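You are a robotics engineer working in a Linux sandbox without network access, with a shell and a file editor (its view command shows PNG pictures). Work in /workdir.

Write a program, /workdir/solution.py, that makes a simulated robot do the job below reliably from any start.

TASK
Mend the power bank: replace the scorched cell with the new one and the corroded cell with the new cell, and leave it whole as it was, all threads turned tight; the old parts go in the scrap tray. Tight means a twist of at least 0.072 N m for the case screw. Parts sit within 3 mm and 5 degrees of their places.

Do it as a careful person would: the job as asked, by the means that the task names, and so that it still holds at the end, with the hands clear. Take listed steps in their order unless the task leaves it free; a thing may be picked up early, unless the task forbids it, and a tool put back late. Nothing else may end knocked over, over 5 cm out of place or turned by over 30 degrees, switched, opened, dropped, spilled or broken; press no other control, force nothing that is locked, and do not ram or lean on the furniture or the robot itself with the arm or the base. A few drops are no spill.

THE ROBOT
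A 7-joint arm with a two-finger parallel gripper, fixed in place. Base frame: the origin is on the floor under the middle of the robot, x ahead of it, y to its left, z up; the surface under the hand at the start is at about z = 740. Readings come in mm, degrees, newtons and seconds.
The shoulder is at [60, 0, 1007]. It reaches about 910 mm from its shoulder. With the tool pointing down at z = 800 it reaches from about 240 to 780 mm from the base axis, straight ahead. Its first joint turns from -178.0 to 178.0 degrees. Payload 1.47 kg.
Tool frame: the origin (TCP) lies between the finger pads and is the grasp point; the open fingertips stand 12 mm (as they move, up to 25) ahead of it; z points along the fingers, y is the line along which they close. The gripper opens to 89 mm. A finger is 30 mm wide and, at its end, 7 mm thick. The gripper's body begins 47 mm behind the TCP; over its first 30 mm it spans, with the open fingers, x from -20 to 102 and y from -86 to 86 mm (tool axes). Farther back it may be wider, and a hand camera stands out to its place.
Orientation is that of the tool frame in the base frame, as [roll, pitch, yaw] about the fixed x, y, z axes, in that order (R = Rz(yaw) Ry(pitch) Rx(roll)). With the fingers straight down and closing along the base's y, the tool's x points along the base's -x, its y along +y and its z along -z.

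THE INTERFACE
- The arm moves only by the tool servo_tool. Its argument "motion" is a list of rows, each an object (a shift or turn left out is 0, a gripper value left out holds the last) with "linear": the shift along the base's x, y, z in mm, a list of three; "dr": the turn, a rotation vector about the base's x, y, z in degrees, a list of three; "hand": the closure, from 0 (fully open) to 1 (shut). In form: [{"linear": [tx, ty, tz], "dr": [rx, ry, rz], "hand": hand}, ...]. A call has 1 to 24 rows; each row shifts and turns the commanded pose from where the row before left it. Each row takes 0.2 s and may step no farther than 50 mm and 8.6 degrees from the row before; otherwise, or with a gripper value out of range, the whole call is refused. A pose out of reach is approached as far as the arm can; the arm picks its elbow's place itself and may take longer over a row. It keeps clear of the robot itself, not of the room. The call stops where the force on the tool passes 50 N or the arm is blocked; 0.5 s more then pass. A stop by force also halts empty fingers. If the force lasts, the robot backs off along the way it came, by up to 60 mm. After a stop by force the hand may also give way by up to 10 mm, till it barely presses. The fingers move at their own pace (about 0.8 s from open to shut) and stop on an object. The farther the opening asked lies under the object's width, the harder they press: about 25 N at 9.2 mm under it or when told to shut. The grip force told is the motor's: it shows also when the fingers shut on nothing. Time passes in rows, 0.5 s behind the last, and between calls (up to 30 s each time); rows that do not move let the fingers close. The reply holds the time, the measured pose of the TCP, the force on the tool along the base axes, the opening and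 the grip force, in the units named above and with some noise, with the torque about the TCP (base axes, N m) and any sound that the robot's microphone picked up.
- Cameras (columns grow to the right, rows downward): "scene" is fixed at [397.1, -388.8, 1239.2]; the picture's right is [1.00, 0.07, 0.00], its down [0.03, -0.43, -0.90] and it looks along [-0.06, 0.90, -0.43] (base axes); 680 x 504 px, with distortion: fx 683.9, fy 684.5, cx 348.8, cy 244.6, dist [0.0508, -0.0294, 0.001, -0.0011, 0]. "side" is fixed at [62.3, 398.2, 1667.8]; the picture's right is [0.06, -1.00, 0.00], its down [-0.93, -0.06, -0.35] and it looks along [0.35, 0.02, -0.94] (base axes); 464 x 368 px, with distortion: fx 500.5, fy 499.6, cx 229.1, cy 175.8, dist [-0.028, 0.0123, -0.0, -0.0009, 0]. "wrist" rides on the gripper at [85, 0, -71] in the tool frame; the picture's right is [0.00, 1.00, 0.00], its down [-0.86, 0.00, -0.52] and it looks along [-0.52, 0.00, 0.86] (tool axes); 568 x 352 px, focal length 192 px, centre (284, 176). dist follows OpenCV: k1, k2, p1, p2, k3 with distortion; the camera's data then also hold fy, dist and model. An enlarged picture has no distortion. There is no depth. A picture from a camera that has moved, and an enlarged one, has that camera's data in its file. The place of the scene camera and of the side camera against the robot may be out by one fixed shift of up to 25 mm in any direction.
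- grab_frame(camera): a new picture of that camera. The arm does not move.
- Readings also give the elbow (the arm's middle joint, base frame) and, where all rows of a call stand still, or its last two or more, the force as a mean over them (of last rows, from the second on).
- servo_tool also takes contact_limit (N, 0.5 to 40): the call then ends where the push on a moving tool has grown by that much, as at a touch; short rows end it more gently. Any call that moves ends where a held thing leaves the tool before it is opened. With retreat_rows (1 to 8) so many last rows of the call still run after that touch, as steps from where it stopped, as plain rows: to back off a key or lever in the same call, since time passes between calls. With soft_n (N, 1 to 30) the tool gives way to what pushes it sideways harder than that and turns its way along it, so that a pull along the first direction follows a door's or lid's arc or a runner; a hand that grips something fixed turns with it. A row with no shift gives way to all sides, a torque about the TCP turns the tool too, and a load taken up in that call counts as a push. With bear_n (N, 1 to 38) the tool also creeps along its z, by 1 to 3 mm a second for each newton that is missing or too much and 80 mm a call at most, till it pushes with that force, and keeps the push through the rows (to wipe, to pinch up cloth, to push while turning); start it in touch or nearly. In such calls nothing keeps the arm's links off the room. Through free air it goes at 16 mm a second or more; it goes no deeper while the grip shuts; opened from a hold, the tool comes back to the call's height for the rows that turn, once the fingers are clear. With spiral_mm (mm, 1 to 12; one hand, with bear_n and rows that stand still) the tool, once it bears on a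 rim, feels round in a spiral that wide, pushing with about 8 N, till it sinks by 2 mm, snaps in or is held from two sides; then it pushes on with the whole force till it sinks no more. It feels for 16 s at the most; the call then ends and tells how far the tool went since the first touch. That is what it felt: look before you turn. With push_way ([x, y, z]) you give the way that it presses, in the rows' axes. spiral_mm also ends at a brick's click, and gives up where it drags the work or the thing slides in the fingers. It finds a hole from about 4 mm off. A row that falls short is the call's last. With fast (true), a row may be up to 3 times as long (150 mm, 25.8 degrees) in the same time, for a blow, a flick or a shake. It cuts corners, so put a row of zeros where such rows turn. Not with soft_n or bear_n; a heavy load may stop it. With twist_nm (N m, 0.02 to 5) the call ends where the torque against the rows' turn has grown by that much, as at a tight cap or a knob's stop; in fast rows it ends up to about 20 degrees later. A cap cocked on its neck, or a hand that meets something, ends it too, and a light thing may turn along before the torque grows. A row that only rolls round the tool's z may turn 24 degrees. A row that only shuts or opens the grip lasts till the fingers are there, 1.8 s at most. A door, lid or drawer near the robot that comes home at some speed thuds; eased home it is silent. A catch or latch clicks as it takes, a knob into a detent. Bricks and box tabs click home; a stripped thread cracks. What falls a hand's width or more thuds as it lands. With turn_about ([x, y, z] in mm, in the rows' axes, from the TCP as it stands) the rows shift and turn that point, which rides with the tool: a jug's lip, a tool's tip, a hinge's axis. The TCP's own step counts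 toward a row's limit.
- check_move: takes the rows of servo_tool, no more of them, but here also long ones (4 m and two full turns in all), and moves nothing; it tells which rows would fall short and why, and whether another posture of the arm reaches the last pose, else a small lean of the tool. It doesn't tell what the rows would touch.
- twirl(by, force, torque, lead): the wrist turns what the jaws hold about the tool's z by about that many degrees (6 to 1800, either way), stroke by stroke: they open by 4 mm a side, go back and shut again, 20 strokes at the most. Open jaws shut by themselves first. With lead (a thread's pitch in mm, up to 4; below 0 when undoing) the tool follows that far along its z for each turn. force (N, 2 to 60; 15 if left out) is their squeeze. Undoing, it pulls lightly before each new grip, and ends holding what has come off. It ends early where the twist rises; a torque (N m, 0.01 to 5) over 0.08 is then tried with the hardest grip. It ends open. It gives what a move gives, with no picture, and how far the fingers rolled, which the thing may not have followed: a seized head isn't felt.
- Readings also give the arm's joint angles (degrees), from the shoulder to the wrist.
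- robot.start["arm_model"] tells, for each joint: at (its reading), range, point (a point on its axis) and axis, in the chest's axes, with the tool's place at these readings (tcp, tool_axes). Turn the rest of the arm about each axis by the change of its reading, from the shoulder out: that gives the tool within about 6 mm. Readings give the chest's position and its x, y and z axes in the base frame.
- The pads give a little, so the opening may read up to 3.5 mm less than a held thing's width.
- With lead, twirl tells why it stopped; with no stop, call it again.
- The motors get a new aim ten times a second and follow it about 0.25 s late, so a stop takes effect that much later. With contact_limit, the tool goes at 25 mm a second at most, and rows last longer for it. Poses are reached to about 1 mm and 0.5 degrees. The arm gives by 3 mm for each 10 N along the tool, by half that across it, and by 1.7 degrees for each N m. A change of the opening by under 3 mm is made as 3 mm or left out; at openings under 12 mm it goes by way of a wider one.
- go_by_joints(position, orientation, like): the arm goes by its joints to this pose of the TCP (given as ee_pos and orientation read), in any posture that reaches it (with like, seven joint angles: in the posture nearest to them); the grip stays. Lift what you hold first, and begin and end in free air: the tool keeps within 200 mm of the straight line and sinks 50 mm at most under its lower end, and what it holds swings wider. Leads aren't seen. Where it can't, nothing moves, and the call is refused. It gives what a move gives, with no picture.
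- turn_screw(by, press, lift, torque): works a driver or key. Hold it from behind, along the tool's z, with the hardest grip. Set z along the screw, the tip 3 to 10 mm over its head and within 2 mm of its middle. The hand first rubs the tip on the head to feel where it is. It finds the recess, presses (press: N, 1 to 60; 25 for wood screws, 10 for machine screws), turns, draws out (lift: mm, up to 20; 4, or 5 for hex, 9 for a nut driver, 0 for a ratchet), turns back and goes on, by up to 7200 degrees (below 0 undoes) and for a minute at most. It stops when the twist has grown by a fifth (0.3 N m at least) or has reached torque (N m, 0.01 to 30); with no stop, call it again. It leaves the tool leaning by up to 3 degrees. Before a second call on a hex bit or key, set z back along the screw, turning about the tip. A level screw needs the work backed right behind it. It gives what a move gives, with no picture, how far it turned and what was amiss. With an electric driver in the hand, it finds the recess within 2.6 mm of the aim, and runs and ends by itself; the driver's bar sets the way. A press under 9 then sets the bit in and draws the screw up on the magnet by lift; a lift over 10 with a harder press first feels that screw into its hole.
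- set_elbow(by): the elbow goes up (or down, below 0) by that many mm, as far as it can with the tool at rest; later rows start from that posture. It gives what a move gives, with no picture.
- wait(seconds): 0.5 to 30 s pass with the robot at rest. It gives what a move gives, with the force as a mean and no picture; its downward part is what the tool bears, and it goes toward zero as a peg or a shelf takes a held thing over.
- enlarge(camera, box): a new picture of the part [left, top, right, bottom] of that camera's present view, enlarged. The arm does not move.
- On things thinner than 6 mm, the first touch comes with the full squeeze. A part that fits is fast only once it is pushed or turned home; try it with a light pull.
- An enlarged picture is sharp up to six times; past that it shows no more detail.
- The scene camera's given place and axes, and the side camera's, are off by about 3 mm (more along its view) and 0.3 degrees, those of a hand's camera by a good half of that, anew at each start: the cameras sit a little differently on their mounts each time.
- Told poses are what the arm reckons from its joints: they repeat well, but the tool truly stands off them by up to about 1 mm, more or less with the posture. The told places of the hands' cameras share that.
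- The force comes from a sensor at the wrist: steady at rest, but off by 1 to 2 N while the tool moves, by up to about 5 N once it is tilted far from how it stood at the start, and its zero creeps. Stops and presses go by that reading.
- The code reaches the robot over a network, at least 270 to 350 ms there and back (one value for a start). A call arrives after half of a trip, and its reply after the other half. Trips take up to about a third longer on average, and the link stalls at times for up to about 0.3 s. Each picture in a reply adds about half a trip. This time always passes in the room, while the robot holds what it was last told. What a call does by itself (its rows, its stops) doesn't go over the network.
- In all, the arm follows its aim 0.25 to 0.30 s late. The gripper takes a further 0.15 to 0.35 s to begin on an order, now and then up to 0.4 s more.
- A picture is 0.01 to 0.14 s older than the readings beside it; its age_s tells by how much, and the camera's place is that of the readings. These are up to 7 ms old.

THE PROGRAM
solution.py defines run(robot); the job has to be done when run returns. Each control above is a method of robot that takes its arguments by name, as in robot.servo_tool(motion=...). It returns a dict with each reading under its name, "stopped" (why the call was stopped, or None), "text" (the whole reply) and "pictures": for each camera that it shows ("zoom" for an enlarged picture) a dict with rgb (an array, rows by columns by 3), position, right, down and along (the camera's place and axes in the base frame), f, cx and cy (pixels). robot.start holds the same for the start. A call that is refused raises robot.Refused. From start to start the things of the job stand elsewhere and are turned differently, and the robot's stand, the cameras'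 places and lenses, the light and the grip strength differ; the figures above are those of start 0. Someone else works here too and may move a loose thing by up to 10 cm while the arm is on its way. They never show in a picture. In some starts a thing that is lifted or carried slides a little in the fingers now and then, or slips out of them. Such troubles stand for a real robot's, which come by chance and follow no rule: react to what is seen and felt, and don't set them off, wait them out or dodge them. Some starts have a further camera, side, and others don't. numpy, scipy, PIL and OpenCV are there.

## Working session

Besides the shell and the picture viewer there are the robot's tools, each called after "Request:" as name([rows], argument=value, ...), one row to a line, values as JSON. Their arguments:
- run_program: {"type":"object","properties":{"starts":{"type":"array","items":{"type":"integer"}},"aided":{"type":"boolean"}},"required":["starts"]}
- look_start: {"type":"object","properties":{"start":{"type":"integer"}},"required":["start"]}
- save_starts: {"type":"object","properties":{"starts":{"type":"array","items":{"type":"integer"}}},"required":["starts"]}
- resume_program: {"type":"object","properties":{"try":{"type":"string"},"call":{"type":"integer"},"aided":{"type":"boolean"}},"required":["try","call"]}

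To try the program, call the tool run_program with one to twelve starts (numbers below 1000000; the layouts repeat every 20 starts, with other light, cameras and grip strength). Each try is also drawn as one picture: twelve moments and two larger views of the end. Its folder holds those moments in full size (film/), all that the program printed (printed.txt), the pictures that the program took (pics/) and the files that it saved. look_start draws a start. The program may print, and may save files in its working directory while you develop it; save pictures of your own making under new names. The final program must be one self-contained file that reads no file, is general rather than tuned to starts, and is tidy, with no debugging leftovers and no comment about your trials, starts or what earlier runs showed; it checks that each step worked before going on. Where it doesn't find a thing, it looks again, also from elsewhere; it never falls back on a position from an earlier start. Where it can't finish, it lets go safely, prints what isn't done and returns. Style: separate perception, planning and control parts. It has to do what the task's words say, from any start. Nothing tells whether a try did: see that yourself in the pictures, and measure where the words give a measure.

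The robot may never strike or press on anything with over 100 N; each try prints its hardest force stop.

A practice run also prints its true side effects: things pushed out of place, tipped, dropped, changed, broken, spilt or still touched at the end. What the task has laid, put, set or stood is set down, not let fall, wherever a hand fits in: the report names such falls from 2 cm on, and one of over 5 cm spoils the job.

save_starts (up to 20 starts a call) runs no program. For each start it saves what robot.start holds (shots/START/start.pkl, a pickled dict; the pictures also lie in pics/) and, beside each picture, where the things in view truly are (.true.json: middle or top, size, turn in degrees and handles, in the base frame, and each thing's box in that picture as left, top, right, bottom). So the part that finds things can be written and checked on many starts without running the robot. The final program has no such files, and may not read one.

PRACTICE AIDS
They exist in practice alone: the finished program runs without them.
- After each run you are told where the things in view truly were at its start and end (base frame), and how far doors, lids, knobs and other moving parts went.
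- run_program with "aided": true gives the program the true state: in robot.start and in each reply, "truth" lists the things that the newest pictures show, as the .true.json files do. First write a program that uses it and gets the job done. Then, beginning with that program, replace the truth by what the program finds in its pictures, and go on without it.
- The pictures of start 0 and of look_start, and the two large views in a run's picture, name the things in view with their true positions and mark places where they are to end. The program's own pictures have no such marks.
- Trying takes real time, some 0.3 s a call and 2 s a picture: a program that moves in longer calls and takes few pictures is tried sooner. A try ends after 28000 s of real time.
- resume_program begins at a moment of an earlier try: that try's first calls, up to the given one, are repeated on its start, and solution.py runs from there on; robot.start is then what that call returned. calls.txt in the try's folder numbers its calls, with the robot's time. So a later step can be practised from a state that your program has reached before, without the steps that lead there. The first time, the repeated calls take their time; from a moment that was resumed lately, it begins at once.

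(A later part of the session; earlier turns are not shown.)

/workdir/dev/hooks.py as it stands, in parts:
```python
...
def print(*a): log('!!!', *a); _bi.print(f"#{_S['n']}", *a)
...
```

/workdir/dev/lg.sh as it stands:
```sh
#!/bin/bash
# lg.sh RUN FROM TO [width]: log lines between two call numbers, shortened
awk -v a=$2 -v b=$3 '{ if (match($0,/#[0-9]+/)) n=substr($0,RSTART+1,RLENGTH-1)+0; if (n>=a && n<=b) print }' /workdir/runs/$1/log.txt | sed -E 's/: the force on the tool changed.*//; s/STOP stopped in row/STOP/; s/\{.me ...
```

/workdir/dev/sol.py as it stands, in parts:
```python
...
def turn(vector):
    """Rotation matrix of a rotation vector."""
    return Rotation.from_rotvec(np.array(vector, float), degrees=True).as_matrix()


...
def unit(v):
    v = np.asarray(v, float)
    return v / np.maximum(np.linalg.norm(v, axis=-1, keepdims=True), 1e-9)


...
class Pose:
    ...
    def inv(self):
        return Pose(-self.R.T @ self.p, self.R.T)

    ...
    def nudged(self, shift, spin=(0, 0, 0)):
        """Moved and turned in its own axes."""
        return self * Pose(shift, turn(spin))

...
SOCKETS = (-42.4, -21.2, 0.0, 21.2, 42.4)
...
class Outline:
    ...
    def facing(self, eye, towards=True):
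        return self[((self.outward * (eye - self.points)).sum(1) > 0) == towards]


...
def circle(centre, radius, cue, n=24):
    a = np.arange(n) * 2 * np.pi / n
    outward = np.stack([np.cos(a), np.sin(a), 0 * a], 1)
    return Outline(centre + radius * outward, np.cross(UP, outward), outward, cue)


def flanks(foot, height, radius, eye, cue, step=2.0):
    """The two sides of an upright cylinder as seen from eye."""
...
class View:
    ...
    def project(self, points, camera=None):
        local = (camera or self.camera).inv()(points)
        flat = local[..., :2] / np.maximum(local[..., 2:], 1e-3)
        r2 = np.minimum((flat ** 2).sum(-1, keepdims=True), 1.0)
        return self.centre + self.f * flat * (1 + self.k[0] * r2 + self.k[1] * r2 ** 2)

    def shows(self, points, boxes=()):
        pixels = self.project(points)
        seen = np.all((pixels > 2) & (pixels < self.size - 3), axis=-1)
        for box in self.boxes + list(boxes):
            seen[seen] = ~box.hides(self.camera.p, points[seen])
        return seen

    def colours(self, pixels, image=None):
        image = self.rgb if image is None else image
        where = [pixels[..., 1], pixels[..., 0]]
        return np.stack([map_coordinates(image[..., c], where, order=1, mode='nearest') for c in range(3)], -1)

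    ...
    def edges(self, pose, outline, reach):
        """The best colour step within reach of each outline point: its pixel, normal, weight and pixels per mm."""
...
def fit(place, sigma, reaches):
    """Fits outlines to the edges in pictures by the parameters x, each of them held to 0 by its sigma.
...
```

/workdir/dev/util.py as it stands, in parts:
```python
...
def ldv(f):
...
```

View /workdir/tmp/a.png

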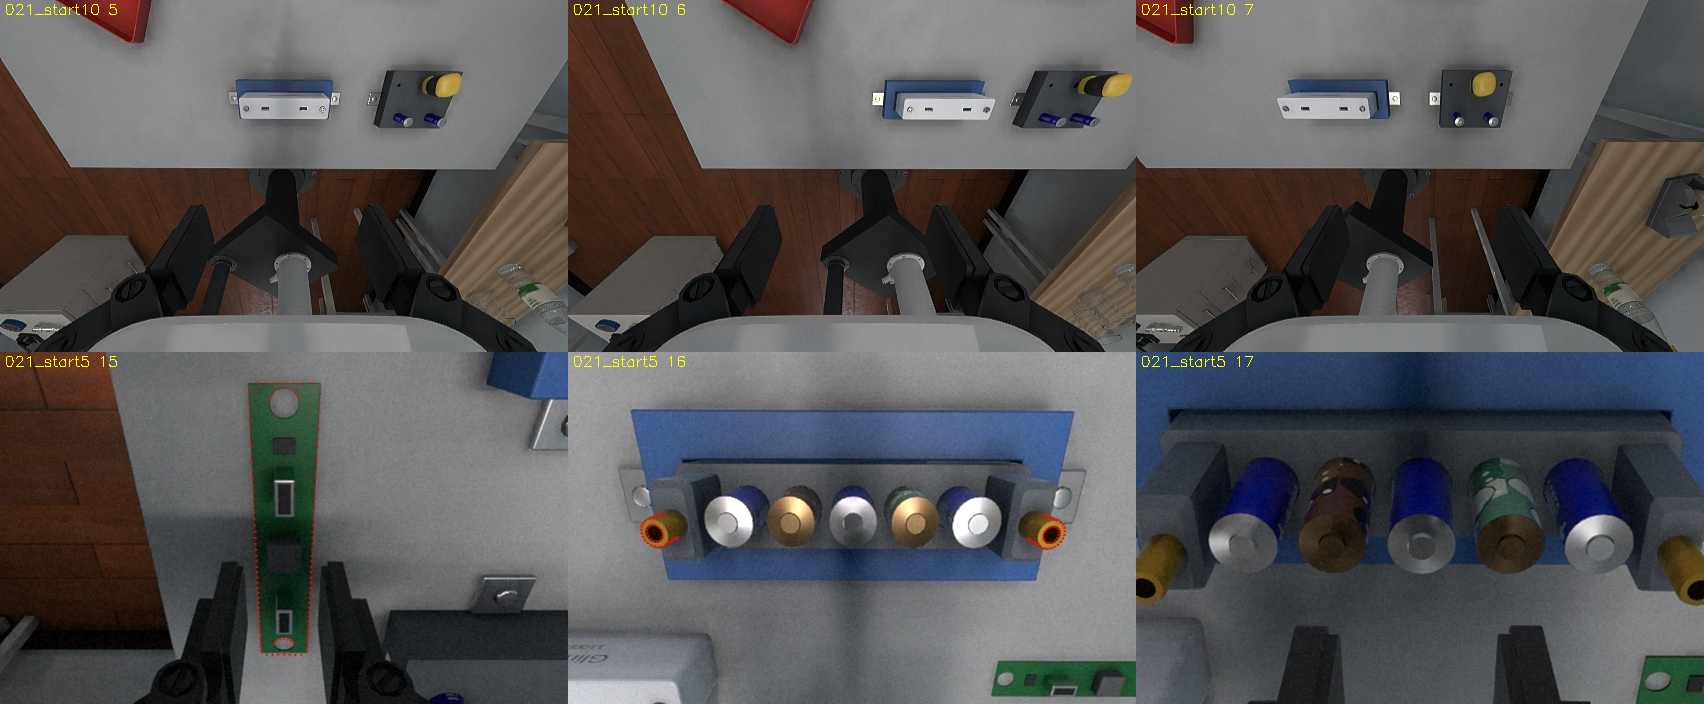

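```bash
cd /workdir && cat > tmp/t2.py <<'E'
import sys,time; sys.path.insert(0,'dev')
from util import *; from sol import *; import sol
for f in sorted(glob.glob('runs/021_*/v*.pkl')):
    v=ldv(f)
    if 'look_at_cells<open' in v.who:
        case=v.bench.case; out=[]
        for x in SOCKETS[:4]:
            toward = unit((case.inv()(v.camera.p) - (x, 0, 0)) * [1, 1, 0])
            pts=[(x,0,z)+8*turn([0,0,a])@toward for a in range(-40,41,10) for z in range(46,72,2)]
            c=v.colours(v.project(case(pts))); r,g,b=c.T; o=lambda a,b:(a-b)/(a+b+.03)
            out.append(f"{np.median(c,0)} g/r{np.percentile(o(g,r),[20,50,80])} b/g{np.percentile(o(b,g),[20,50,80])}")
        print(f[5:]); print('\n'.join('    '+o for o in out[1:]))
        print('    fixture',v.colours(v.project(case([(0,25,26),(50,25,26),(0,-28,26),(-50,-28,26)]))).round(2).tolist())
    if v.who.startswith('in_hand') and abs(v.held.p[2]-70)<3:
        pose=v.tool*v.held; eye=pose.inv()(v.camera.p); res=[]
        for name,o,ax in (('top-near',circle((0,0,63.5),8,'any',60).facing(eye),2),('top-far',circle((0,0,63.5),8,'any',60).facing(eye,False),2),('hem',circle((0,0,0.5),8,'any',60).facing(eye),2)):
            x,sh=fit(lambda x:[(v,v.camera,pose.nudged((0,0,x[0])),o,())],(5,),(3,1.5,.8)); res.append(f'{name} {x[0]:.2f} {sh:.1f}')
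        fl=flanks((0,0,2),59,8,eye,'any',1.5); fl=fl[v.shows(pose(fl.points))]; px,n,w,sc=v.edges(pose,fl,1.5); d=((px-v.project(pose(fl.points)))*n).sum(1)/sc
        print(f[5:],res,'flank',[round(float(np.median(d[(fl.points[:,1]*s>0)&(fl.points[:,2]<40)])),2) for s in (1,-1)])
E
python3 tmp/t2.py; dev/lg.sh 021_start5 14 110 | grep -v "roll<\|open<" | cut -c1-130 | head -50
```

```text
021_start2/v017.pkl
    [0.27 0.18 0.14] g/r[-0.21 -0.17 -0.08] b/g[-0.15 -0.05  0.04]
    [0.06 0.07 0.46] g/r[-0.01  0.03  0.13] b/g[0.62 0.71 0.78]
    [0.33 0.48 0.42] g/r[0.03 0.17 0.2 ] b/g[-0.08 -0.05 -0.02]
    fixture [[0.10999999940395355, 0.2199999988079071, 0.3700000047683716], [0.30000001192092896, 0.4300000071525574, 0.6700000166893005], [0.4399999976158142, 0.44999998807907104, 0.44999998807907104], [0.5299999713897705, 0.5400000214576721, 0.550000011920929]]
021_start2/v018.pkl
    [0.17 0.11 0.11] g/r[-0.19 -0.16 -0.07] b/g[-0.12 -0.04  0.04]
    [0.05 0.05 0.37] g/r[0.02 0.06 0.15] b/g[0.59 0.69 0.74]
    [0.2  0.29 0.27] g/r[0.05 0.2  0.35] b/g[-0.06 -0.04 -0.02]
    fixture [[0.5400000214576721, 0.5400000214576721, 0.5699999928474426], [1.9800000190734863, 1.909999966621399, 1.8600000143051147], [0.10999999940395355, 0.20999999344348907, 0.3799999952316284], [0.23999999463558197, 0.33000001311302185, 0.5]]
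021_start2/v019.pkl
    [0.21 0.15 0.12] g/r[-0.2  -0.16 -0.08] b/g[-0.11 -0.    0.13]
    [0.08 0.09 0.49] g/r[-0.    0.03  0.16] b/g[0.59 0.65 0.7 ]
    [0.32 0.44 0.4 ] g/r[0.03 0.18 0.2 ] b/g[-0.08 -0.06 -0.02]
    fixture [[0.2800000011920929, 0.41999998688697815, 0.6200000047683716], [0.2800000011920929, 0.4099999964237213, 0.6299999952316284], [0.47999998927116394, 0.47999998927116394, 0.49000000953674316], [0.27000001072883606, 0.41999998688697815, 0.6499999761581421]]
021_start2/v026.pkl ['top-near -0.28 1.0', 'top-far -0.06 0.8', 'hem 1.37 1.0'] flank [0.2, -0.35]
021_start2/v034.pkl ['top-near -0.62 1.0', 'top-far -0.49 0.8', 'hem 0.78 1.0'] flank [-0.18, 0.03]
021_start4/v017.pkl
    [0.3  0.19 0.15] g/r[-0.21 -0.18 -0.1 ] b/g[-0.16 -0.04  0.04]
    [0.07 0.07 0.53] g/r[-0.01  0.05  0.13] b/g[0.65 0.72 0.79]
    [0.37 0.55 0.48] g/r[0.03 0.17 0.2 ] b/g[-0.08 -0.07 -0.03]
    fixture [[0.10999999940395355, 0.25, 0.4099999964237213], [0.3199999928474426, 0.4699999988079071, 0.7099999785423279], [0.5699999928474426, 0.550000011920929, 0.550000011920929], [0.5799999833106995, 0.5799999833106995, 0.5899999737739563]]
021_start4/v024.pkl ['top-near -0.84 1.0', 'top-far -0.52 0.9', 'hem 0.94 1.0'] flank [0.14, -0.24]
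021_start4/v032.pkl ['top-near -0.22 1.0', 'top-far -0.12 0.9', 'hem 2.07 1.0'] flank [0.07, -0.32]
021_start5/v017.pkl
    [0.31 0.21 0.17] g/r[-0.19 -0.15 -0.05] b/g[-0.14 -0.03  0.02]
    [0.07 0.09 0.51] g/r[-0.    0.07  0.17] b/g[0.57 0.68 0.75]
    [0.34 0.52 0.47] g/r[0.03 0.19 0.23] b/g[-0.08 -0.05 -0.03]
    fixture [[0.10999999940395355, 0.23999999463558197, 0.4099999964237213], [0.3499999940395355, 0.5099999904632568, 0.7699999809265137], [0.4000000059604645, 0.4099999964237213, 0.4099999964237213], [0.5199999809265137, 0.5299999713897705, 0.5400000214576721]]
021_start5/v018.pkl
    [0.21 0.14 0.13] g/r[-0.19 -0.15 -0.07] b/g[-0.14 -0.06  0.02]
    [0.05 0.07 0.44] g/r[0.04 0.1  0.21] b/g[0.6  0.7  0.76]
    [0.23 0.37 0.34] g/r[0.05 0.2  0.33] b/g[-0.06 -0.04 -0.02]
    fixture [[1.2699999809265137, 1.25, 1.2699999809265137], [1.8899999856948853, 1.7699999809265137, 1.7599999904632568], [0.11999999731779099, 0.23000000417232513, 0.4000000059604645], [0.25999999046325684, 0.3700000047683716, 0.5600000023841858]]
021_start5/v019.pkl
    [0.27 0.19 0.17] g/r[-0.17 -0.13 -0.02] b/g[-0.09 -0.    0.09]
    [0.1  0.12 0.58] g/r[0.02 0.06 0.18] b/g[0.56 0.63 0.68]
    [0.35 0.52 0.46] g/r[0.04 0.18 0.21] b/g[-0.08 -0.05 -0.02]
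    fixture [[0.3400000035762787, 0.49000000953674316, 0.7400000095367432], [0.33000001311302185, 0.4699999988079071, 0.7300000190734863], [0.5299999713897705, 0.5299999713897705, 0.5400000214576721], [0.27000001072883606, 0.4399999976158142, 0.699999988079071]]
#14 27s go<calibrate<prepare [0.06 0.29 169.62] y0.1 t[-0.2 -0.1] F [-0. -0.1 0.] Tz 0.0 g 88.9 0.0 
 #15 pic v008 calibrate<prepare f 364
 fit calibrate<calibrate<prepare ['v006', 'v007', 'v008'] x [-0.13 -0.09 -1.41 -0.36 -0. -0.01 -0.49 -0.68 -2.84 0.01 0. 0.19 -0.0
#16 32s go<calibrate<prepare [-0.72 -0.48 127.92] y90.1 t[0.1 0.1] F [0.1 -0. 0.3] Tz 0.0 g 14.8 0.0 
#17 36s feel<calibrate<prepare [-0.44 -0.2 120.32] y90.1 t[0.1 0.1] F [-0. -0.3 0.5] Tz 0.01 g 14.8 0.0 STOP 17
#18 37s rise<calibrate<prepare [-0.3 -0.48 130.52] y90.1 t[0.1 0.1] F [0.2 -0.2 0.1] Tz 0.0 g 14.8 0.0 
 fit calibrate<calibrate<prepare ['v006', 'v007', 'v008'] x [-0.13 0.92 -3.08 -0.36 -0. -0.01 -0. 0. -0. 0. -0. 0.19 -0.02] share 
#19 39s go<look_at_holder<prepare [0.05 0.19 145.9] y90.1 t[0.1 0.1] F [0.1 -0.4 0.2] Tz 0.0 g 14.8 0.1 
#20 42s go<look_at_holder<prepare [243.77 -59.29 189.3] y92.6 t[-0.1 -0.2] F [-0.4 -0.1 0.2] Tz 0.0 g 14.8 0.1 
 #21 pic v009 look_at_holder<prepare f 422
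 search find_holder<look_at_holder<prepare v009 [(0.71, '[250.79 -2.73 30.] y179.8 t[0. 0.]')]
 fit find_holder<look_at_holder<prepare ['v009'] x [1.33 -1.07 -0.01 -0. -0. 0.19] share 0.91
 > fit_pose ['[249.46 -1.66 -0.01] y180.0 t[0. -0.]', 0.9071428571428571]
#22 46s go<twiddle<by_hand [-59.78 -0.43 137.1] y77.1 t[-0.1 -0.4] F [-0.1 -0.3 0.3] Tz 0.0 g 14.8 0.2 
#23 47s twiddle<by_hand<undo [-59.85 0.07 123.3] y77.1 t[-0.1 -0.3] F [0.1 -0.3 0.2] Tz 0.01 g 14.8 0.0 
#24 49s twiddle<by_hand<undo [-59.85 0.21 121.4] y77.1 t[-0.1 0.3] F [0.3 -0.1 0.4] Tz 0.0 g 14.8 0.1 
#25 50s settle<twiddle<by_hand [-58.85 0.49 121.8] y77.1 t[-0.1 0.] F [-0. -0.4 0.5] Tz 0.0 g 14.8 0.1 
#26 52s settle<twiddle<by_hand [-59. 0.49 121.8] y77.1 t[-0.1 0.] F [0.1 -0.1 0.3] Tz -0.01 g 14.8 0.0 
#27 54s settle<twiddle<by_hand [-59.92 0.14 121.5] y77.1 t[-0.1 0.] F [0.1 -0.4 0.1] Tz 0.0 g 14.8 0.1 
#28 55s settle<twiddle<by_hand [-59.28 0.77 121.3] y77.1 t[-0.1 0.] F [-0.1 0.1 0.5] Tz -0.02 g 14.8 0.1 
#29 57s settle<twiddle<by_hand [-59.92 0.28 121.3] y77.1 t[-0.1 0.] F [0. 0. 0.2] Tz -0.01 g 14.8 0.1 
#30 59s settle<twiddle<by_hand [-59.14 -0.22 121.7] y77.1 t[-0.1 0.] F [0.1 -0.4 0.3] Tz -0.01 g 14.8 0.0 
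#35 68s twiddle<by_hand<undo [-59. -0.36 121.8] y-163.0 t[-0.1 -0.] F [0.4 -0.4 0.1] Tz 0.0 g 14.8 0.0 
#72 154s rise<twiddle<by_hand [-59.63 0.14 140.5] y-163.0 t[0.1 0.1] F [0.1 0.1 0.2] Tz -0.01 g 14.8 0.0 
#73 158s go<height<by_hand [-59.78 0.14 136.8] y82.3 t[0.1 0.1] F [0.1 -0. 0.4] Tz -0.01 g 0.0 18.9 
#74 162s feel<height<by_hand [-59.63 0.28 129.] y82.3 t[0.1 0.1] F [0.2 -0.5 0.9] Tz -0.01 g 0.0 16.0 STOP 18
#75 164s rise<height<by_hand [-59.42 0.77 138.5] y82.3 t[0.1 -0.] F [0.2 0.1 0.2] Tz -0.01 g 0.0 17.9 
 > height 4.3003224791456205
#76 166s go<twiddle<by_hand [59.87 -0.04 137.4] y67.7 t[0.1 -0.] F [0.3 -0. 0.4] Tz -0.01 g 16.0 0.1 
#77 168s twiddle<by_hand<undo [59.8 0.18 123.4] y67.7 t[0.1 -0.] F [-0. -0.3 0.4] Tz 0.0 g 16.0 0.1 
#78 169s twiddle<by_hand<undo [59.02 -0.74 121.5] y67.7 t[0.1 -0.] F [0.1 -0.1 0.3] Tz 0.0 g 16.0 0.0 
#79 171s settle<twiddle<by_hand [60.01 0.25 121.7] y67.7 t[0.1 -0.] F [0.2 -0.2 0.5] Tz 0.0 g 16.0 0.0 
#80 173s settle<twiddle<by_hand [59.23 -0.39 121.4] y67.7 t[0.1 -0.] F [0.1 -0.2 0.4] Tz -0.01 g 16.0 0.1 
#81 174s settle<twiddle<by_hand [59.23 0.04 122.4] y67.7 t[0.1 -0.] F [0.1 -0.2 0.4] Tz 0.0 g 16.0 0.0 
#82 176s settle<twiddle<by_hand [59.23 0.18 121.5] y67.2 t[0.1 -0.1] F [0.1 0.6 0.8] Tz -0.01 g 16.0 0.1 
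#103 224s twiddle<by_hand<undo [59.02 0.39 122.] y-172.6 t[-0. -0.4] F [0.1 0.1 0.4] Tz -0.01 g 14.4 0.1 
```

```bash
cd /workdir && wc -l src/*.py && cat src/a_geometry.py src/b_vision.py
```

```text
  199 src/a_geometry.py
  248 src/b_vision.py
  276 src/c_finders.py
  194 src/d_planning.py
  164 src/e_control.py
  464 src/f_skills.py
   83 src/g_job.py
 1628 total
"""Mends the power bank: opens it, changes the two bad cells, closes it and tightens its screws.

The file has five parts: geometry, perception, planning, control and the job itself.
Lengths are in mm, angles in degrees, forces in N and torques in N m.
"""
from contextlib import suppress
from functools import cache
from itertools import product

import cv2
import numpy as np
from scipy.ndimage import gaussian_filter1d, map_coordinates, maximum_filter1d
from scipy.spatial.transform import Rotation


class Trouble(Exception):
    """A step that cannot be finished."""


class Setback(Exception):
    """A step that went wrong and can be tried again."""


class Stuck(Trouble):
    """A part that does not come away by a light pull."""


# ======================================================================================================================
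# Geometry
# ======================================================================================================================

UP = np.array([0.0, 0.0, 1.0])


def turn(vector):
    """Rotation matrix of a rotation vector."""
    return Rotation.from_rotvec(np.array(vector, float), degrees=True).as_matrix()


def turn_of(matrix):
    return Rotation.from_matrix(matrix).as_rotvec(degrees=True)


def length(v):
    return float(np.linalg.norm(v))


def unit(v):
    v = np.asarray(v, float)
    return v / np.maximum(np.linalg.norm(v, axis=-1, keepdims=True), 1e-9)


def wrap(angle, period=360.0):
    return (angle + period / 2) % period - period / 2


def bearing(v):
    return float(np.degrees(np.arctan2(v[1], v[0])))


class Pose:
    """A rigid frame: origin p and axes R (columns). Calling it maps points out of the frame."""

    def __init__(self, p=(0, 0, 0), R=None):
        self.p = np.array(p, float)
        self.R = np.eye(3) if R is None else np.array(R, float)

    @staticmethod
    def level(p, yaw):
        return Pose(p, turn([0, 0, yaw]))

    @staticmethod
    def down(p, yaw):
        """The tool with its fingers straight down and its camera towards yaw."""
        return Pose(p, turn([0, 0, yaw]) @ turn([180, 0, 0]))

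    def __call__(self, points):
        return np.asarray(points, float) @ self.R.T + self.p

    def __mul__(self, other):
        return Pose(self(other.p), self.R @ other.R)

    def inv(self):
        return Pose(-self.R.T @ self.p, self.R.T)

    def shifted(self, d):
        """Moved along the outer frame's axes."""
        return Pose(self.p + d, self.R)

    def raised(self, dz):
        return self.shifted(dz * UP)

    def at_height(self, z):
        return self.raised(z - self.p[2])

    def nudged(self, shift, spin=(0, 0, 0)):
        """Moved and turned in its own axes."""
        return self * Pose(shift, turn(spin))

    def along(self, yaw):
        """Turned by half a turn round its own z, if that brings it nearer to this yaw."""
        return self if abs(wrap(self.yaw - yaw)) <= 90 else self.nudged((0, 0, 0), (0, 0, 180))

    def swung(self, spin, about):
        """Turned in the outer frame's axes round a point."""
        R = turn(spin)
        return Pose(about + R @ (self.p - about), R @ self.R)

    @property
    def yaw(self):
        return bearing(self.R[:, 0])

    @property
    def tilt(self):
        return float(np.degrees(np.arccos(min(1.0, abs(self.R[2, 2])))))


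class Box:
    """A block between two corners in a frame."""

    def __init__(self, pose, low, high):
        self.pose, self.low, self.high = pose, np.array(low, float), np.array(high, float)

    @staticmethod
    def upright(pose, half, top, foot=0.0):
        return Box(pose, (-half[0], -half[1], foot), (half[0], half[1], top))

    def skin(self, step=1e3):
        """Points on its faces, no more than step apart: by default its corners."""
        axes = [np.linspace(a, b, int((b - a) / step) + 2) for a, b in zip(self.low, self.high)]
        points = np.stack(np.meshgrid(*axes), -1).reshape(-1, 3)
        return self.pose(points[((points == self.low) | (points == self.high)).any(1)])

    def hides(self, eye, points):
        into = self.pose.inv()
        start = into(eye)
        way = into(points) - start
        way[np.abs(way) < 1e-9] = 1e-9
        a, b = (self.low - start) / way, (self.high - start) / way
        enter, leave = np.minimum(a, b).max(-1), np.maximum(a, b).min(-1)
        return (enter < leave) & (leave > 0) & (enter < 1 - 0.7 / np.linalg.norm(way, axis=-1))


# The robot.
SHOULDER = np.array([60.0, 0.0, 1007.0])
TABLE = 740.0
WIDEST = 88.9
WRIST_BEHIND, WRIST_ASIDE, STRETCH = 247.0, 76.0, 632.0
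CAMERA = Pose((85, 0, -71), np.array([(0, 1, 0), (-0.856, 0, -0.517), (-0.517, 0, 0.856)]).T)

# The power bank, in a frame on the table under its middle: x along it, y away from the robot.
FIXTURE_HALF, FIXTURE_TOP, LUG = (87.5, 33.7), 26.2, (21.0, 12.0, 5.0)
DECK, COVER_TOP = 40.0, 96.0
CASE_HALF = (69.5, 16.0)
POST_HALF, POST_TOP = (7.5, 12.0), 76.0
STANDOFF_TOP, STANDOFF_RADIUS = 92.0, 4.0
SCREWS = (-59.4, 59.4)
SOCKETS = (-42.4, -21.2, 0.0, 21.2, 42.4)
SOCKET_FLOOR = 10.0

# The loose parts, each in a frame at the middle of its underside.
COVER_HALF, COVER_HEIGHT = (69.45, 15.75), 56.0
PORT, PORT_HALF = 30.0, (6.5, 2.6)
BOARD_HALF, BOARD_THICKNESS, BOARD_HEIGHT, BOARD_HOLE = (66.0, 12.0), 1.6, 15.0, 5.3
COIL_WIDTH = 14.0
CELL_RADIUS, CELL_HEM, CELL_SHOULDER, CELL_LENGTH = 8.0, 0.5, 63.5, 65.0
HEAD_WIDTH, HEAD_HEIGHT, RECESS, PITCH, THREAD = 9.0, 4.0, 2.3, 0.8, 4.85
DRIVER_LENGTH, SHANK_LENGTH, SHANK_RADIUS = 97.0, 45.0, 3.0
HANDLE_OFFSET, HANDLE_WIDTH = (6.0, 3.4), 34.0

# The holder and the tray, each in a frame on the table under its middle.
HOLDER_HALF, HOLDER_TOP, HOLDER_FLOOR = (60.0, 50.0), 30.0, 4.0
CELL_HOLES, DRIVER_HOLE = ((-30, -28), (30, -28)), (0, 28)
TRAY_HALF, TRAY_TOP, TRAY_FLOOR = (65.0, 50.0), 30.0, 2.0


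def finger_tip(gap):
    """How far the fingertips stand ahead of the TCP at this opening."""
    return float(np.interp(gap, (0, 9, 24, 40, 55, 70, WIDEST), (24.7, 25.2, 25.2, 24.2, 22.4, 19.0, 12.0)))


def gripper_boxes(tool, gap):
    """Boxes round the fingers, their linkage and the gripper's body."""
    g, tip = gap / 2, finger_tip(gap)
    boxes = [Box(tool, (-30, -53, -85), (30, 53, -46)), Box(tool, (-58, -55, -250), (36, 55, -85))]
    for s in (-1, 1):
        for thickness, back, front in ((7.5, 24, 0), (14, 48, 16), (21, 60, 44), (37, 72, 56), (53, 120, 66)):
            ys = s * g, s * (g + thickness)
            boxes.append(Box(tool, (-16.5, min(ys), tip - back), (16.5, max(ys), tip - front)))
    return boxes


@cache
def hand_points(gap):
    """Points all over the hand and its camera, in the tool's frame."""
    boxes = gripper_boxes(Pose(), gap) + [Box(Pose(), (36, -17, -145), (110, 17, -62))]
    return np.vstack([box.skin(6) for box in boxes])


# ======================================================================================================================
# Perception: pictures, outlines and the two ways of matching them
# ======================================================================================================================

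CUES = {
    'light': (1 / 3, 1 / 3, 1 / 3),
    'dark': (-1 / 3, -1 / 3, -1 / 3),
    'blue': (-1.0, 0.0, 1.0),
    'green': (-0.6, 1.0, -0.4),
    'yellow': (0.6, 0.4, -1.0),
    'red': (1.0, -0.6, -0.4),
    'any': (0.0, 0.0, 0.0),
}


def ramp(value, low, high):
    return np.clip((value - low) / (high - low), 0, 1)


def evidence(rgb, colour):
    """From 0 to 1: how surely white-balanced pixels have this colour."""
    r, g, b = np.moveaxis(rgb, -1, 0)

    def over(one, other):
        return (one - other) / (one + other + 0.03)

    return {
        'blue': lambda: ramp(over(b, r), 0.15, 0.28),
        'navy': lambda: ramp(over(b, g), 0.33, 0.45),
        'brown': lambda: ramp(over(r, b), 0.1, 0.22),
        'red': lambda: ramp(over(r, g), 0.27, 0.37),
        'green': lambda: ramp(over(g, r), 0.08, 0.18) * ramp(over(g, b), 0.04, 0.12),
        'yellow': lambda: ramp(over(g, b), 0.2, 0.32) * ramp(over(g, r), -0.2, -0.14),
        'dark': lambda: ramp(-(r + g + b) / 3, -0.7, -0.55) * ramp(-np.abs(over(b, r)), -0.25, -0.15),
    }[colour]()


class Outline:
    """Points on edges, each with its tangent, its outward way and the colour step across it."""

    def __init__(self, points, tangents, outward, cue):
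        self.points = np.asarray(points, float).reshape(-1, 3)
        self.tangents, self.outward, self.cue = (
            np.broadcast_to(np.asarray(a, float), self.points.shape)
            for a in (tangents, outward, CUES[cue] if isinstance(cue, str) else cue))

    def parts(self):
        return self.points, self.tangents, self.outward, self.cue

    def __add__(self, other):
        return Outline(*(np.vstack(pair) for pair in zip(self.parts(), other.parts())))

    def __getitem__(self, keep):
        return Outline(*(a[keep] for a in self.parts()))

    def facing(self, eye, towards=True):
        return self[((self.outward * (eye - self.points)).sum(1) > 0) == towards]


def joined(outlines):
    return Outline(*(np.vstack(parts) for parts in zip(*(outline.parts() for outline in outlines))))


def segment(a, b, outward, cue, step=2.0):
    a, b = np.array(a, float), np.array(b, float)
    n = max(2, int(length(b - a) / step))
    return Outline(a + np.outer((np.arange(n) + 0.5) / n, b - a), unit(b - a), outward, cue)


def rectangle(centre, half, cue, trim=1.0, step=2.0):
    (x, y, z), (a, b) = centre, half
    return joined(segment((x - a + trim, y + s * b, z), (x + a - trim, y + s * b, z), (0, s, 0), cue, step)
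                  + segment((x + s * a, y - b + trim, z), (x + s * a, y + b - trim, z), (s, 0, 0), cue, step)
                  for s in (-1, 1))


def circle(centre, radius, cue, n=24):
    a = np.arange(n) * 2 * np.pi / n
    outward = np.stack([np.cos(a), np.sin(a), 0 * a], 1)
    return Outline(centre + radius * outward, np.cross(UP, outward), outward, cue)


def flanks(foot, height, radius, eye, cue, step=2.0):
    """The two sides of an upright cylinder as seen from eye."""
    foot = np.array(foot, float)
    sight = (eye - foot) * [1, 1, 0]
    angle = np.degrees(np.arccos(min(1.0, radius / max(length(sight), 1e-6))))
    ways = [turn([0, 0, s * angle]) @ unit(sight) for s in (-1, 1)]
    return joined(segment(foot + radius * w, foot + radius * w + height * UP, w, cue, step) for w in ways)


def told_camera(picture):
    axes = np.array([picture['right'], picture['down'], picture['along']]).T
    return Pose(picture['position'], Rotation.from_matrix(axes).as_matrix())


class View:
    """A picture, white-balanced so that the bare table is 1, with its camera and the boxes that block its sight."""

    def __init__(self, picture, camera, white=None, boxes=(), tool=None):
        self.camera, self.boxes, self.tool = camera, list(boxes), tool
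        self.f = picture['f']
        self.centre = np.array([picture['cx'], picture['cy']]) - 0.5
        self.k = picture.get('dist', (0, 0))[:2]
        self.raw = np.asarray(picture['rgb'], np.float32)
        if white is None:
            brightness = self.raw.sum(-1)
            white = np.median(self.raw[brightness >= np.percentile(brightness, 65)], axis=0)
        self.rgb = self.raw / np.maximum(white, 1)
        self.size = np.array(self.raw.shape[1::-1])

    def project(self, points, camera=None):
        local = (camera or self.camera).inv()(points)
        flat = local[..., :2] / np.maximum(local[..., 2:], 1e-3)
        r2 = np.minimum((flat ** 2).sum(-1, keepdims=True), 1.0)
        return self.centre + self.f * flat * (1 + self.k[0] * r2 + self.k[1] * r2 ** 2)

    def shows(self, points, boxes=()):
        pixels = self.project(points)
        seen = np.all((pixels > 2) & (pixels < self.size - 3), axis=-1)
        for box in self.boxes + list(boxes):
            seen[seen] = ~box.hides(self.camera.p, points[seen])
        return seen

    def colours(self, pixels, image=None):
        image = self.rgb if image is None else image
        where = [pixels[..., 1], pixels[..., 0]]
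        return np.stack([map_coordinates(image[..., c], where, order=1, mode='nearest') for c in range(3)], -1)

    def from_above(self, centre, radius, step):
        """The level plane through centre as a map: its points, their colours and which of them are in sight."""
        axis = np.arange(-radius, radius + step / 2, step)
        points = np.stack(np.meshgrid(axis, axis, [0.0]), -1)[:, :, 0] + centre
        spread = 0.4 * step * self.f / length(centre - self.camera.p)
        smooth = cv2.GaussianBlur(self.rgb, (0, 0), max(0.5, spread))
        return points, self.colours(self.project(points), smooth), self.shows(points)

    def normals(self, pose, outline):
        """Pixels of the outline's points and its outward normals there."""
        pixels = self.project(pose(outline.points))
        along = unit(self.project(pose(outline.points + 0.1 * outline.tangents)) - pixels)
        normal = np.stack([-along[:, 1], along[:, 0]], 1)
        outward = self.project(pose(outline.points + 0.1 * outline.outward)) - pixels
        return pixels, normal * np.where((normal * outward).sum(1) < 0, -1, 1)[:, None]

    def edges(self, pose, outline, reach):
        """The best colour step within reach of each outline point: its pixel, normal, weight and pixels per mm."""
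        pixels, normal = self.normals(pose, outline)
        scale = self.f / np.linalg.norm(pose(outline.points) - self.camera.p, axis=1)
        span = np.maximum(reach * scale, 1.5)
        steps = np.arange(-2 * np.ceil(span.max()) - 6, 2 * np.ceil(span.max()) + 7) / 2
        line = pixels[:, None] + steps[None, :, None] * normal[:, None]
        side = np.stack([-normal[:, 1], normal[:, 0]], 1)[:, None]
        profile = sum(self.colours(line + k * side) for k in (-1, 0, 1)) / 3
        slope = -2 * gaussian_filter1d(profile, 1.8, axis=1, order=1, mode='nearest')
        strength = np.where(outline.cue.any(1)[:, None], (slope * outline.cue[:, None]).sum(-1),
                            np.sqrt((slope ** 2).mean(-1)))
        peak = (strength >= np.roll(strength, 1, 1)) & (strength >= np.roll(strength, -1, 1))
        near = np.clip(1 - 0.6 * (steps / span[:, None]) ** 2, 0, 1) * (np.abs(steps) <= span[:, None])
        merit = np.sqrt(np.maximum(strength, 0)) * near * peak
        best = np.clip(merit.argmax(1), 1, len(steps) - 2)
        before, top, after = (strength[np.arange(len(best)), best + k] for k in (-1, 0, 1))
        offset = steps[best] + 0.25 * np.clip((before - after) / np.minimum(before - 2 * top + after, -1e-9), -1, 1)
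        weight = ramp(top, 0.006, 0.026) * (merit.max(1) > 0)
        return pixels + offset[:, None] * normal, normal, weight, scale


def fit(place, sigma, reaches):
    """Fits outlines to the edges in pictures by the parameters x, each of them held to 0 by its sigma.

    place(x) lists (view, camera, pose, outline, boxes that hide it). Returns x and the share of edge points met.
    """
    sigma = np.array(sigma, float)
    x = np.zeros(len(sigma))
    share = 0.0
    for reach in reaches:
        found = {}
        for k, (view, camera, pose, outline, boxes) in enumerate(place(x)):
            view.camera = camera
            outline = outline[view.shows(pose(outline.points), boxes)]
            if len(outline.points):
                found[k] = (outline.points, *view.edges(pose, outline, reach))
        if sum(len(f[0]) for f in found.values()) < 8:
            return x, 0.0

        def misses(x):
            placed = place(x)
            return np.concatenate([
                ((placed[k][0].project(placed[k][2](points), placed[k][1]) - pixels) * normal).sum(1) / scale
                for k, (points, pixels, normal, _, scale) in found.items()])

        weight = np.concatenate([f[3] for f in found.values()])
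        miss = misses(x)
        slope = np.stack([(misses(x + 0.01 * e) - miss) / 0.01 for e in np.eye(len(x))], 1)
        for _ in range(4):
            w = np.sqrt(weight / (1 + (miss / (0.3 * reach)) ** 2)) / 0.4
            x = x - np.linalg.lstsq(np.vstack([slope * w[:, None], np.diag(1 / sigma)]),
                                    np.concatenate([miss * w, x / sigma]), rcond=None)[0]
            miss = misses(x)
        share = float(np.mean((np.abs(miss) < reach) & (weight > 0.2)))
    return x, share


def fit_pose(views, guess, model, sigma, reaches=(3.0, 1.5, 0.8, 0.6), pivot=None, boxes=()):
    """Refines a thing's pose. model(eye) gives its outline; sigma holds three shifts and three turns of the pivot."""
    outlines = [model(guess.inv()(view.camera.p)) for view in views]
    pivot = pivot or guess
    rest = pivot.inv() * guess

    def pose(x):
        return pivot.nudged(x[:3], x[3:]) * rest

    x, share = fit(lambda x: [(v, v.camera, pose(x), o, boxes) for v, o in zip(views, outlines)], sigma, reaches)
    return pose(x), share


def search(view, centre, radius, colour, pattern, size, step=2.0, yaws=range(0, 180, 3), count=1):
    """The best places, within radius of centre and at its height, for a pattern of one colour: (score, pose) each.

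    pattern(x, y) is above 0 where the colour belongs and below 0 where it must not be; size is its radius.
    """
    points, rgb, seen = view.from_above(np.asarray(centre, float), radius + size, step)
    found = (evidence(rgb, colour) * seen).astype(np.float32)
    axis = np.arange(-np.ceil(size / step), np.ceil(size / step) + 1) * step
    x, y = np.meshgrid(axis, axis)
    scores = []
    for yaw in np.radians(yaws):
        signs = pattern(x * np.cos(yaw) + y * np.sin(yaw), y * np.cos(yaw) - x * np.sin(yaw))
        kernel = (signs > 0) / np.sum(signs > 0) - (signs < 0) / np.sum(signs < 0)
        scores.append(cv2.filter2D(found, -1, kernel.astype(np.float32), borderType=cv2.BORDER_CONSTANT))
    best = np.where(np.linalg.norm(points - centre, axis=-1) <= radius, np.max(scores, 0), -1)
    places = []
    for _ in range(count):
        i, j = np.unravel_index(best.argmax(), best.shape)
        places.append((float(best[i, j]), Pose.level(points[i, j], yaws[int(np.argmax([s[i, j] for s in scores]))])))
        best[np.linalg.norm(points - points[i, j], axis=-1) < size] = -1
    return places


def slab(half, rim, hollow=(0, 0)):
    """The pattern of a rectangle with a bare rim round it, and its radius."""
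    def pattern(x, y):
        beyond = np.maximum(np.abs(x) - half[0], np.abs(y) - half[1])
        inside = (beyond <= 0) & ((np.abs(x) >= hollow[0]) | (np.abs(y) >= hollow[1]))
        return 1.0 * inside - ((beyond > 0) & (beyond <= rim))
    return pattern, length(np.add(half, rim))
```

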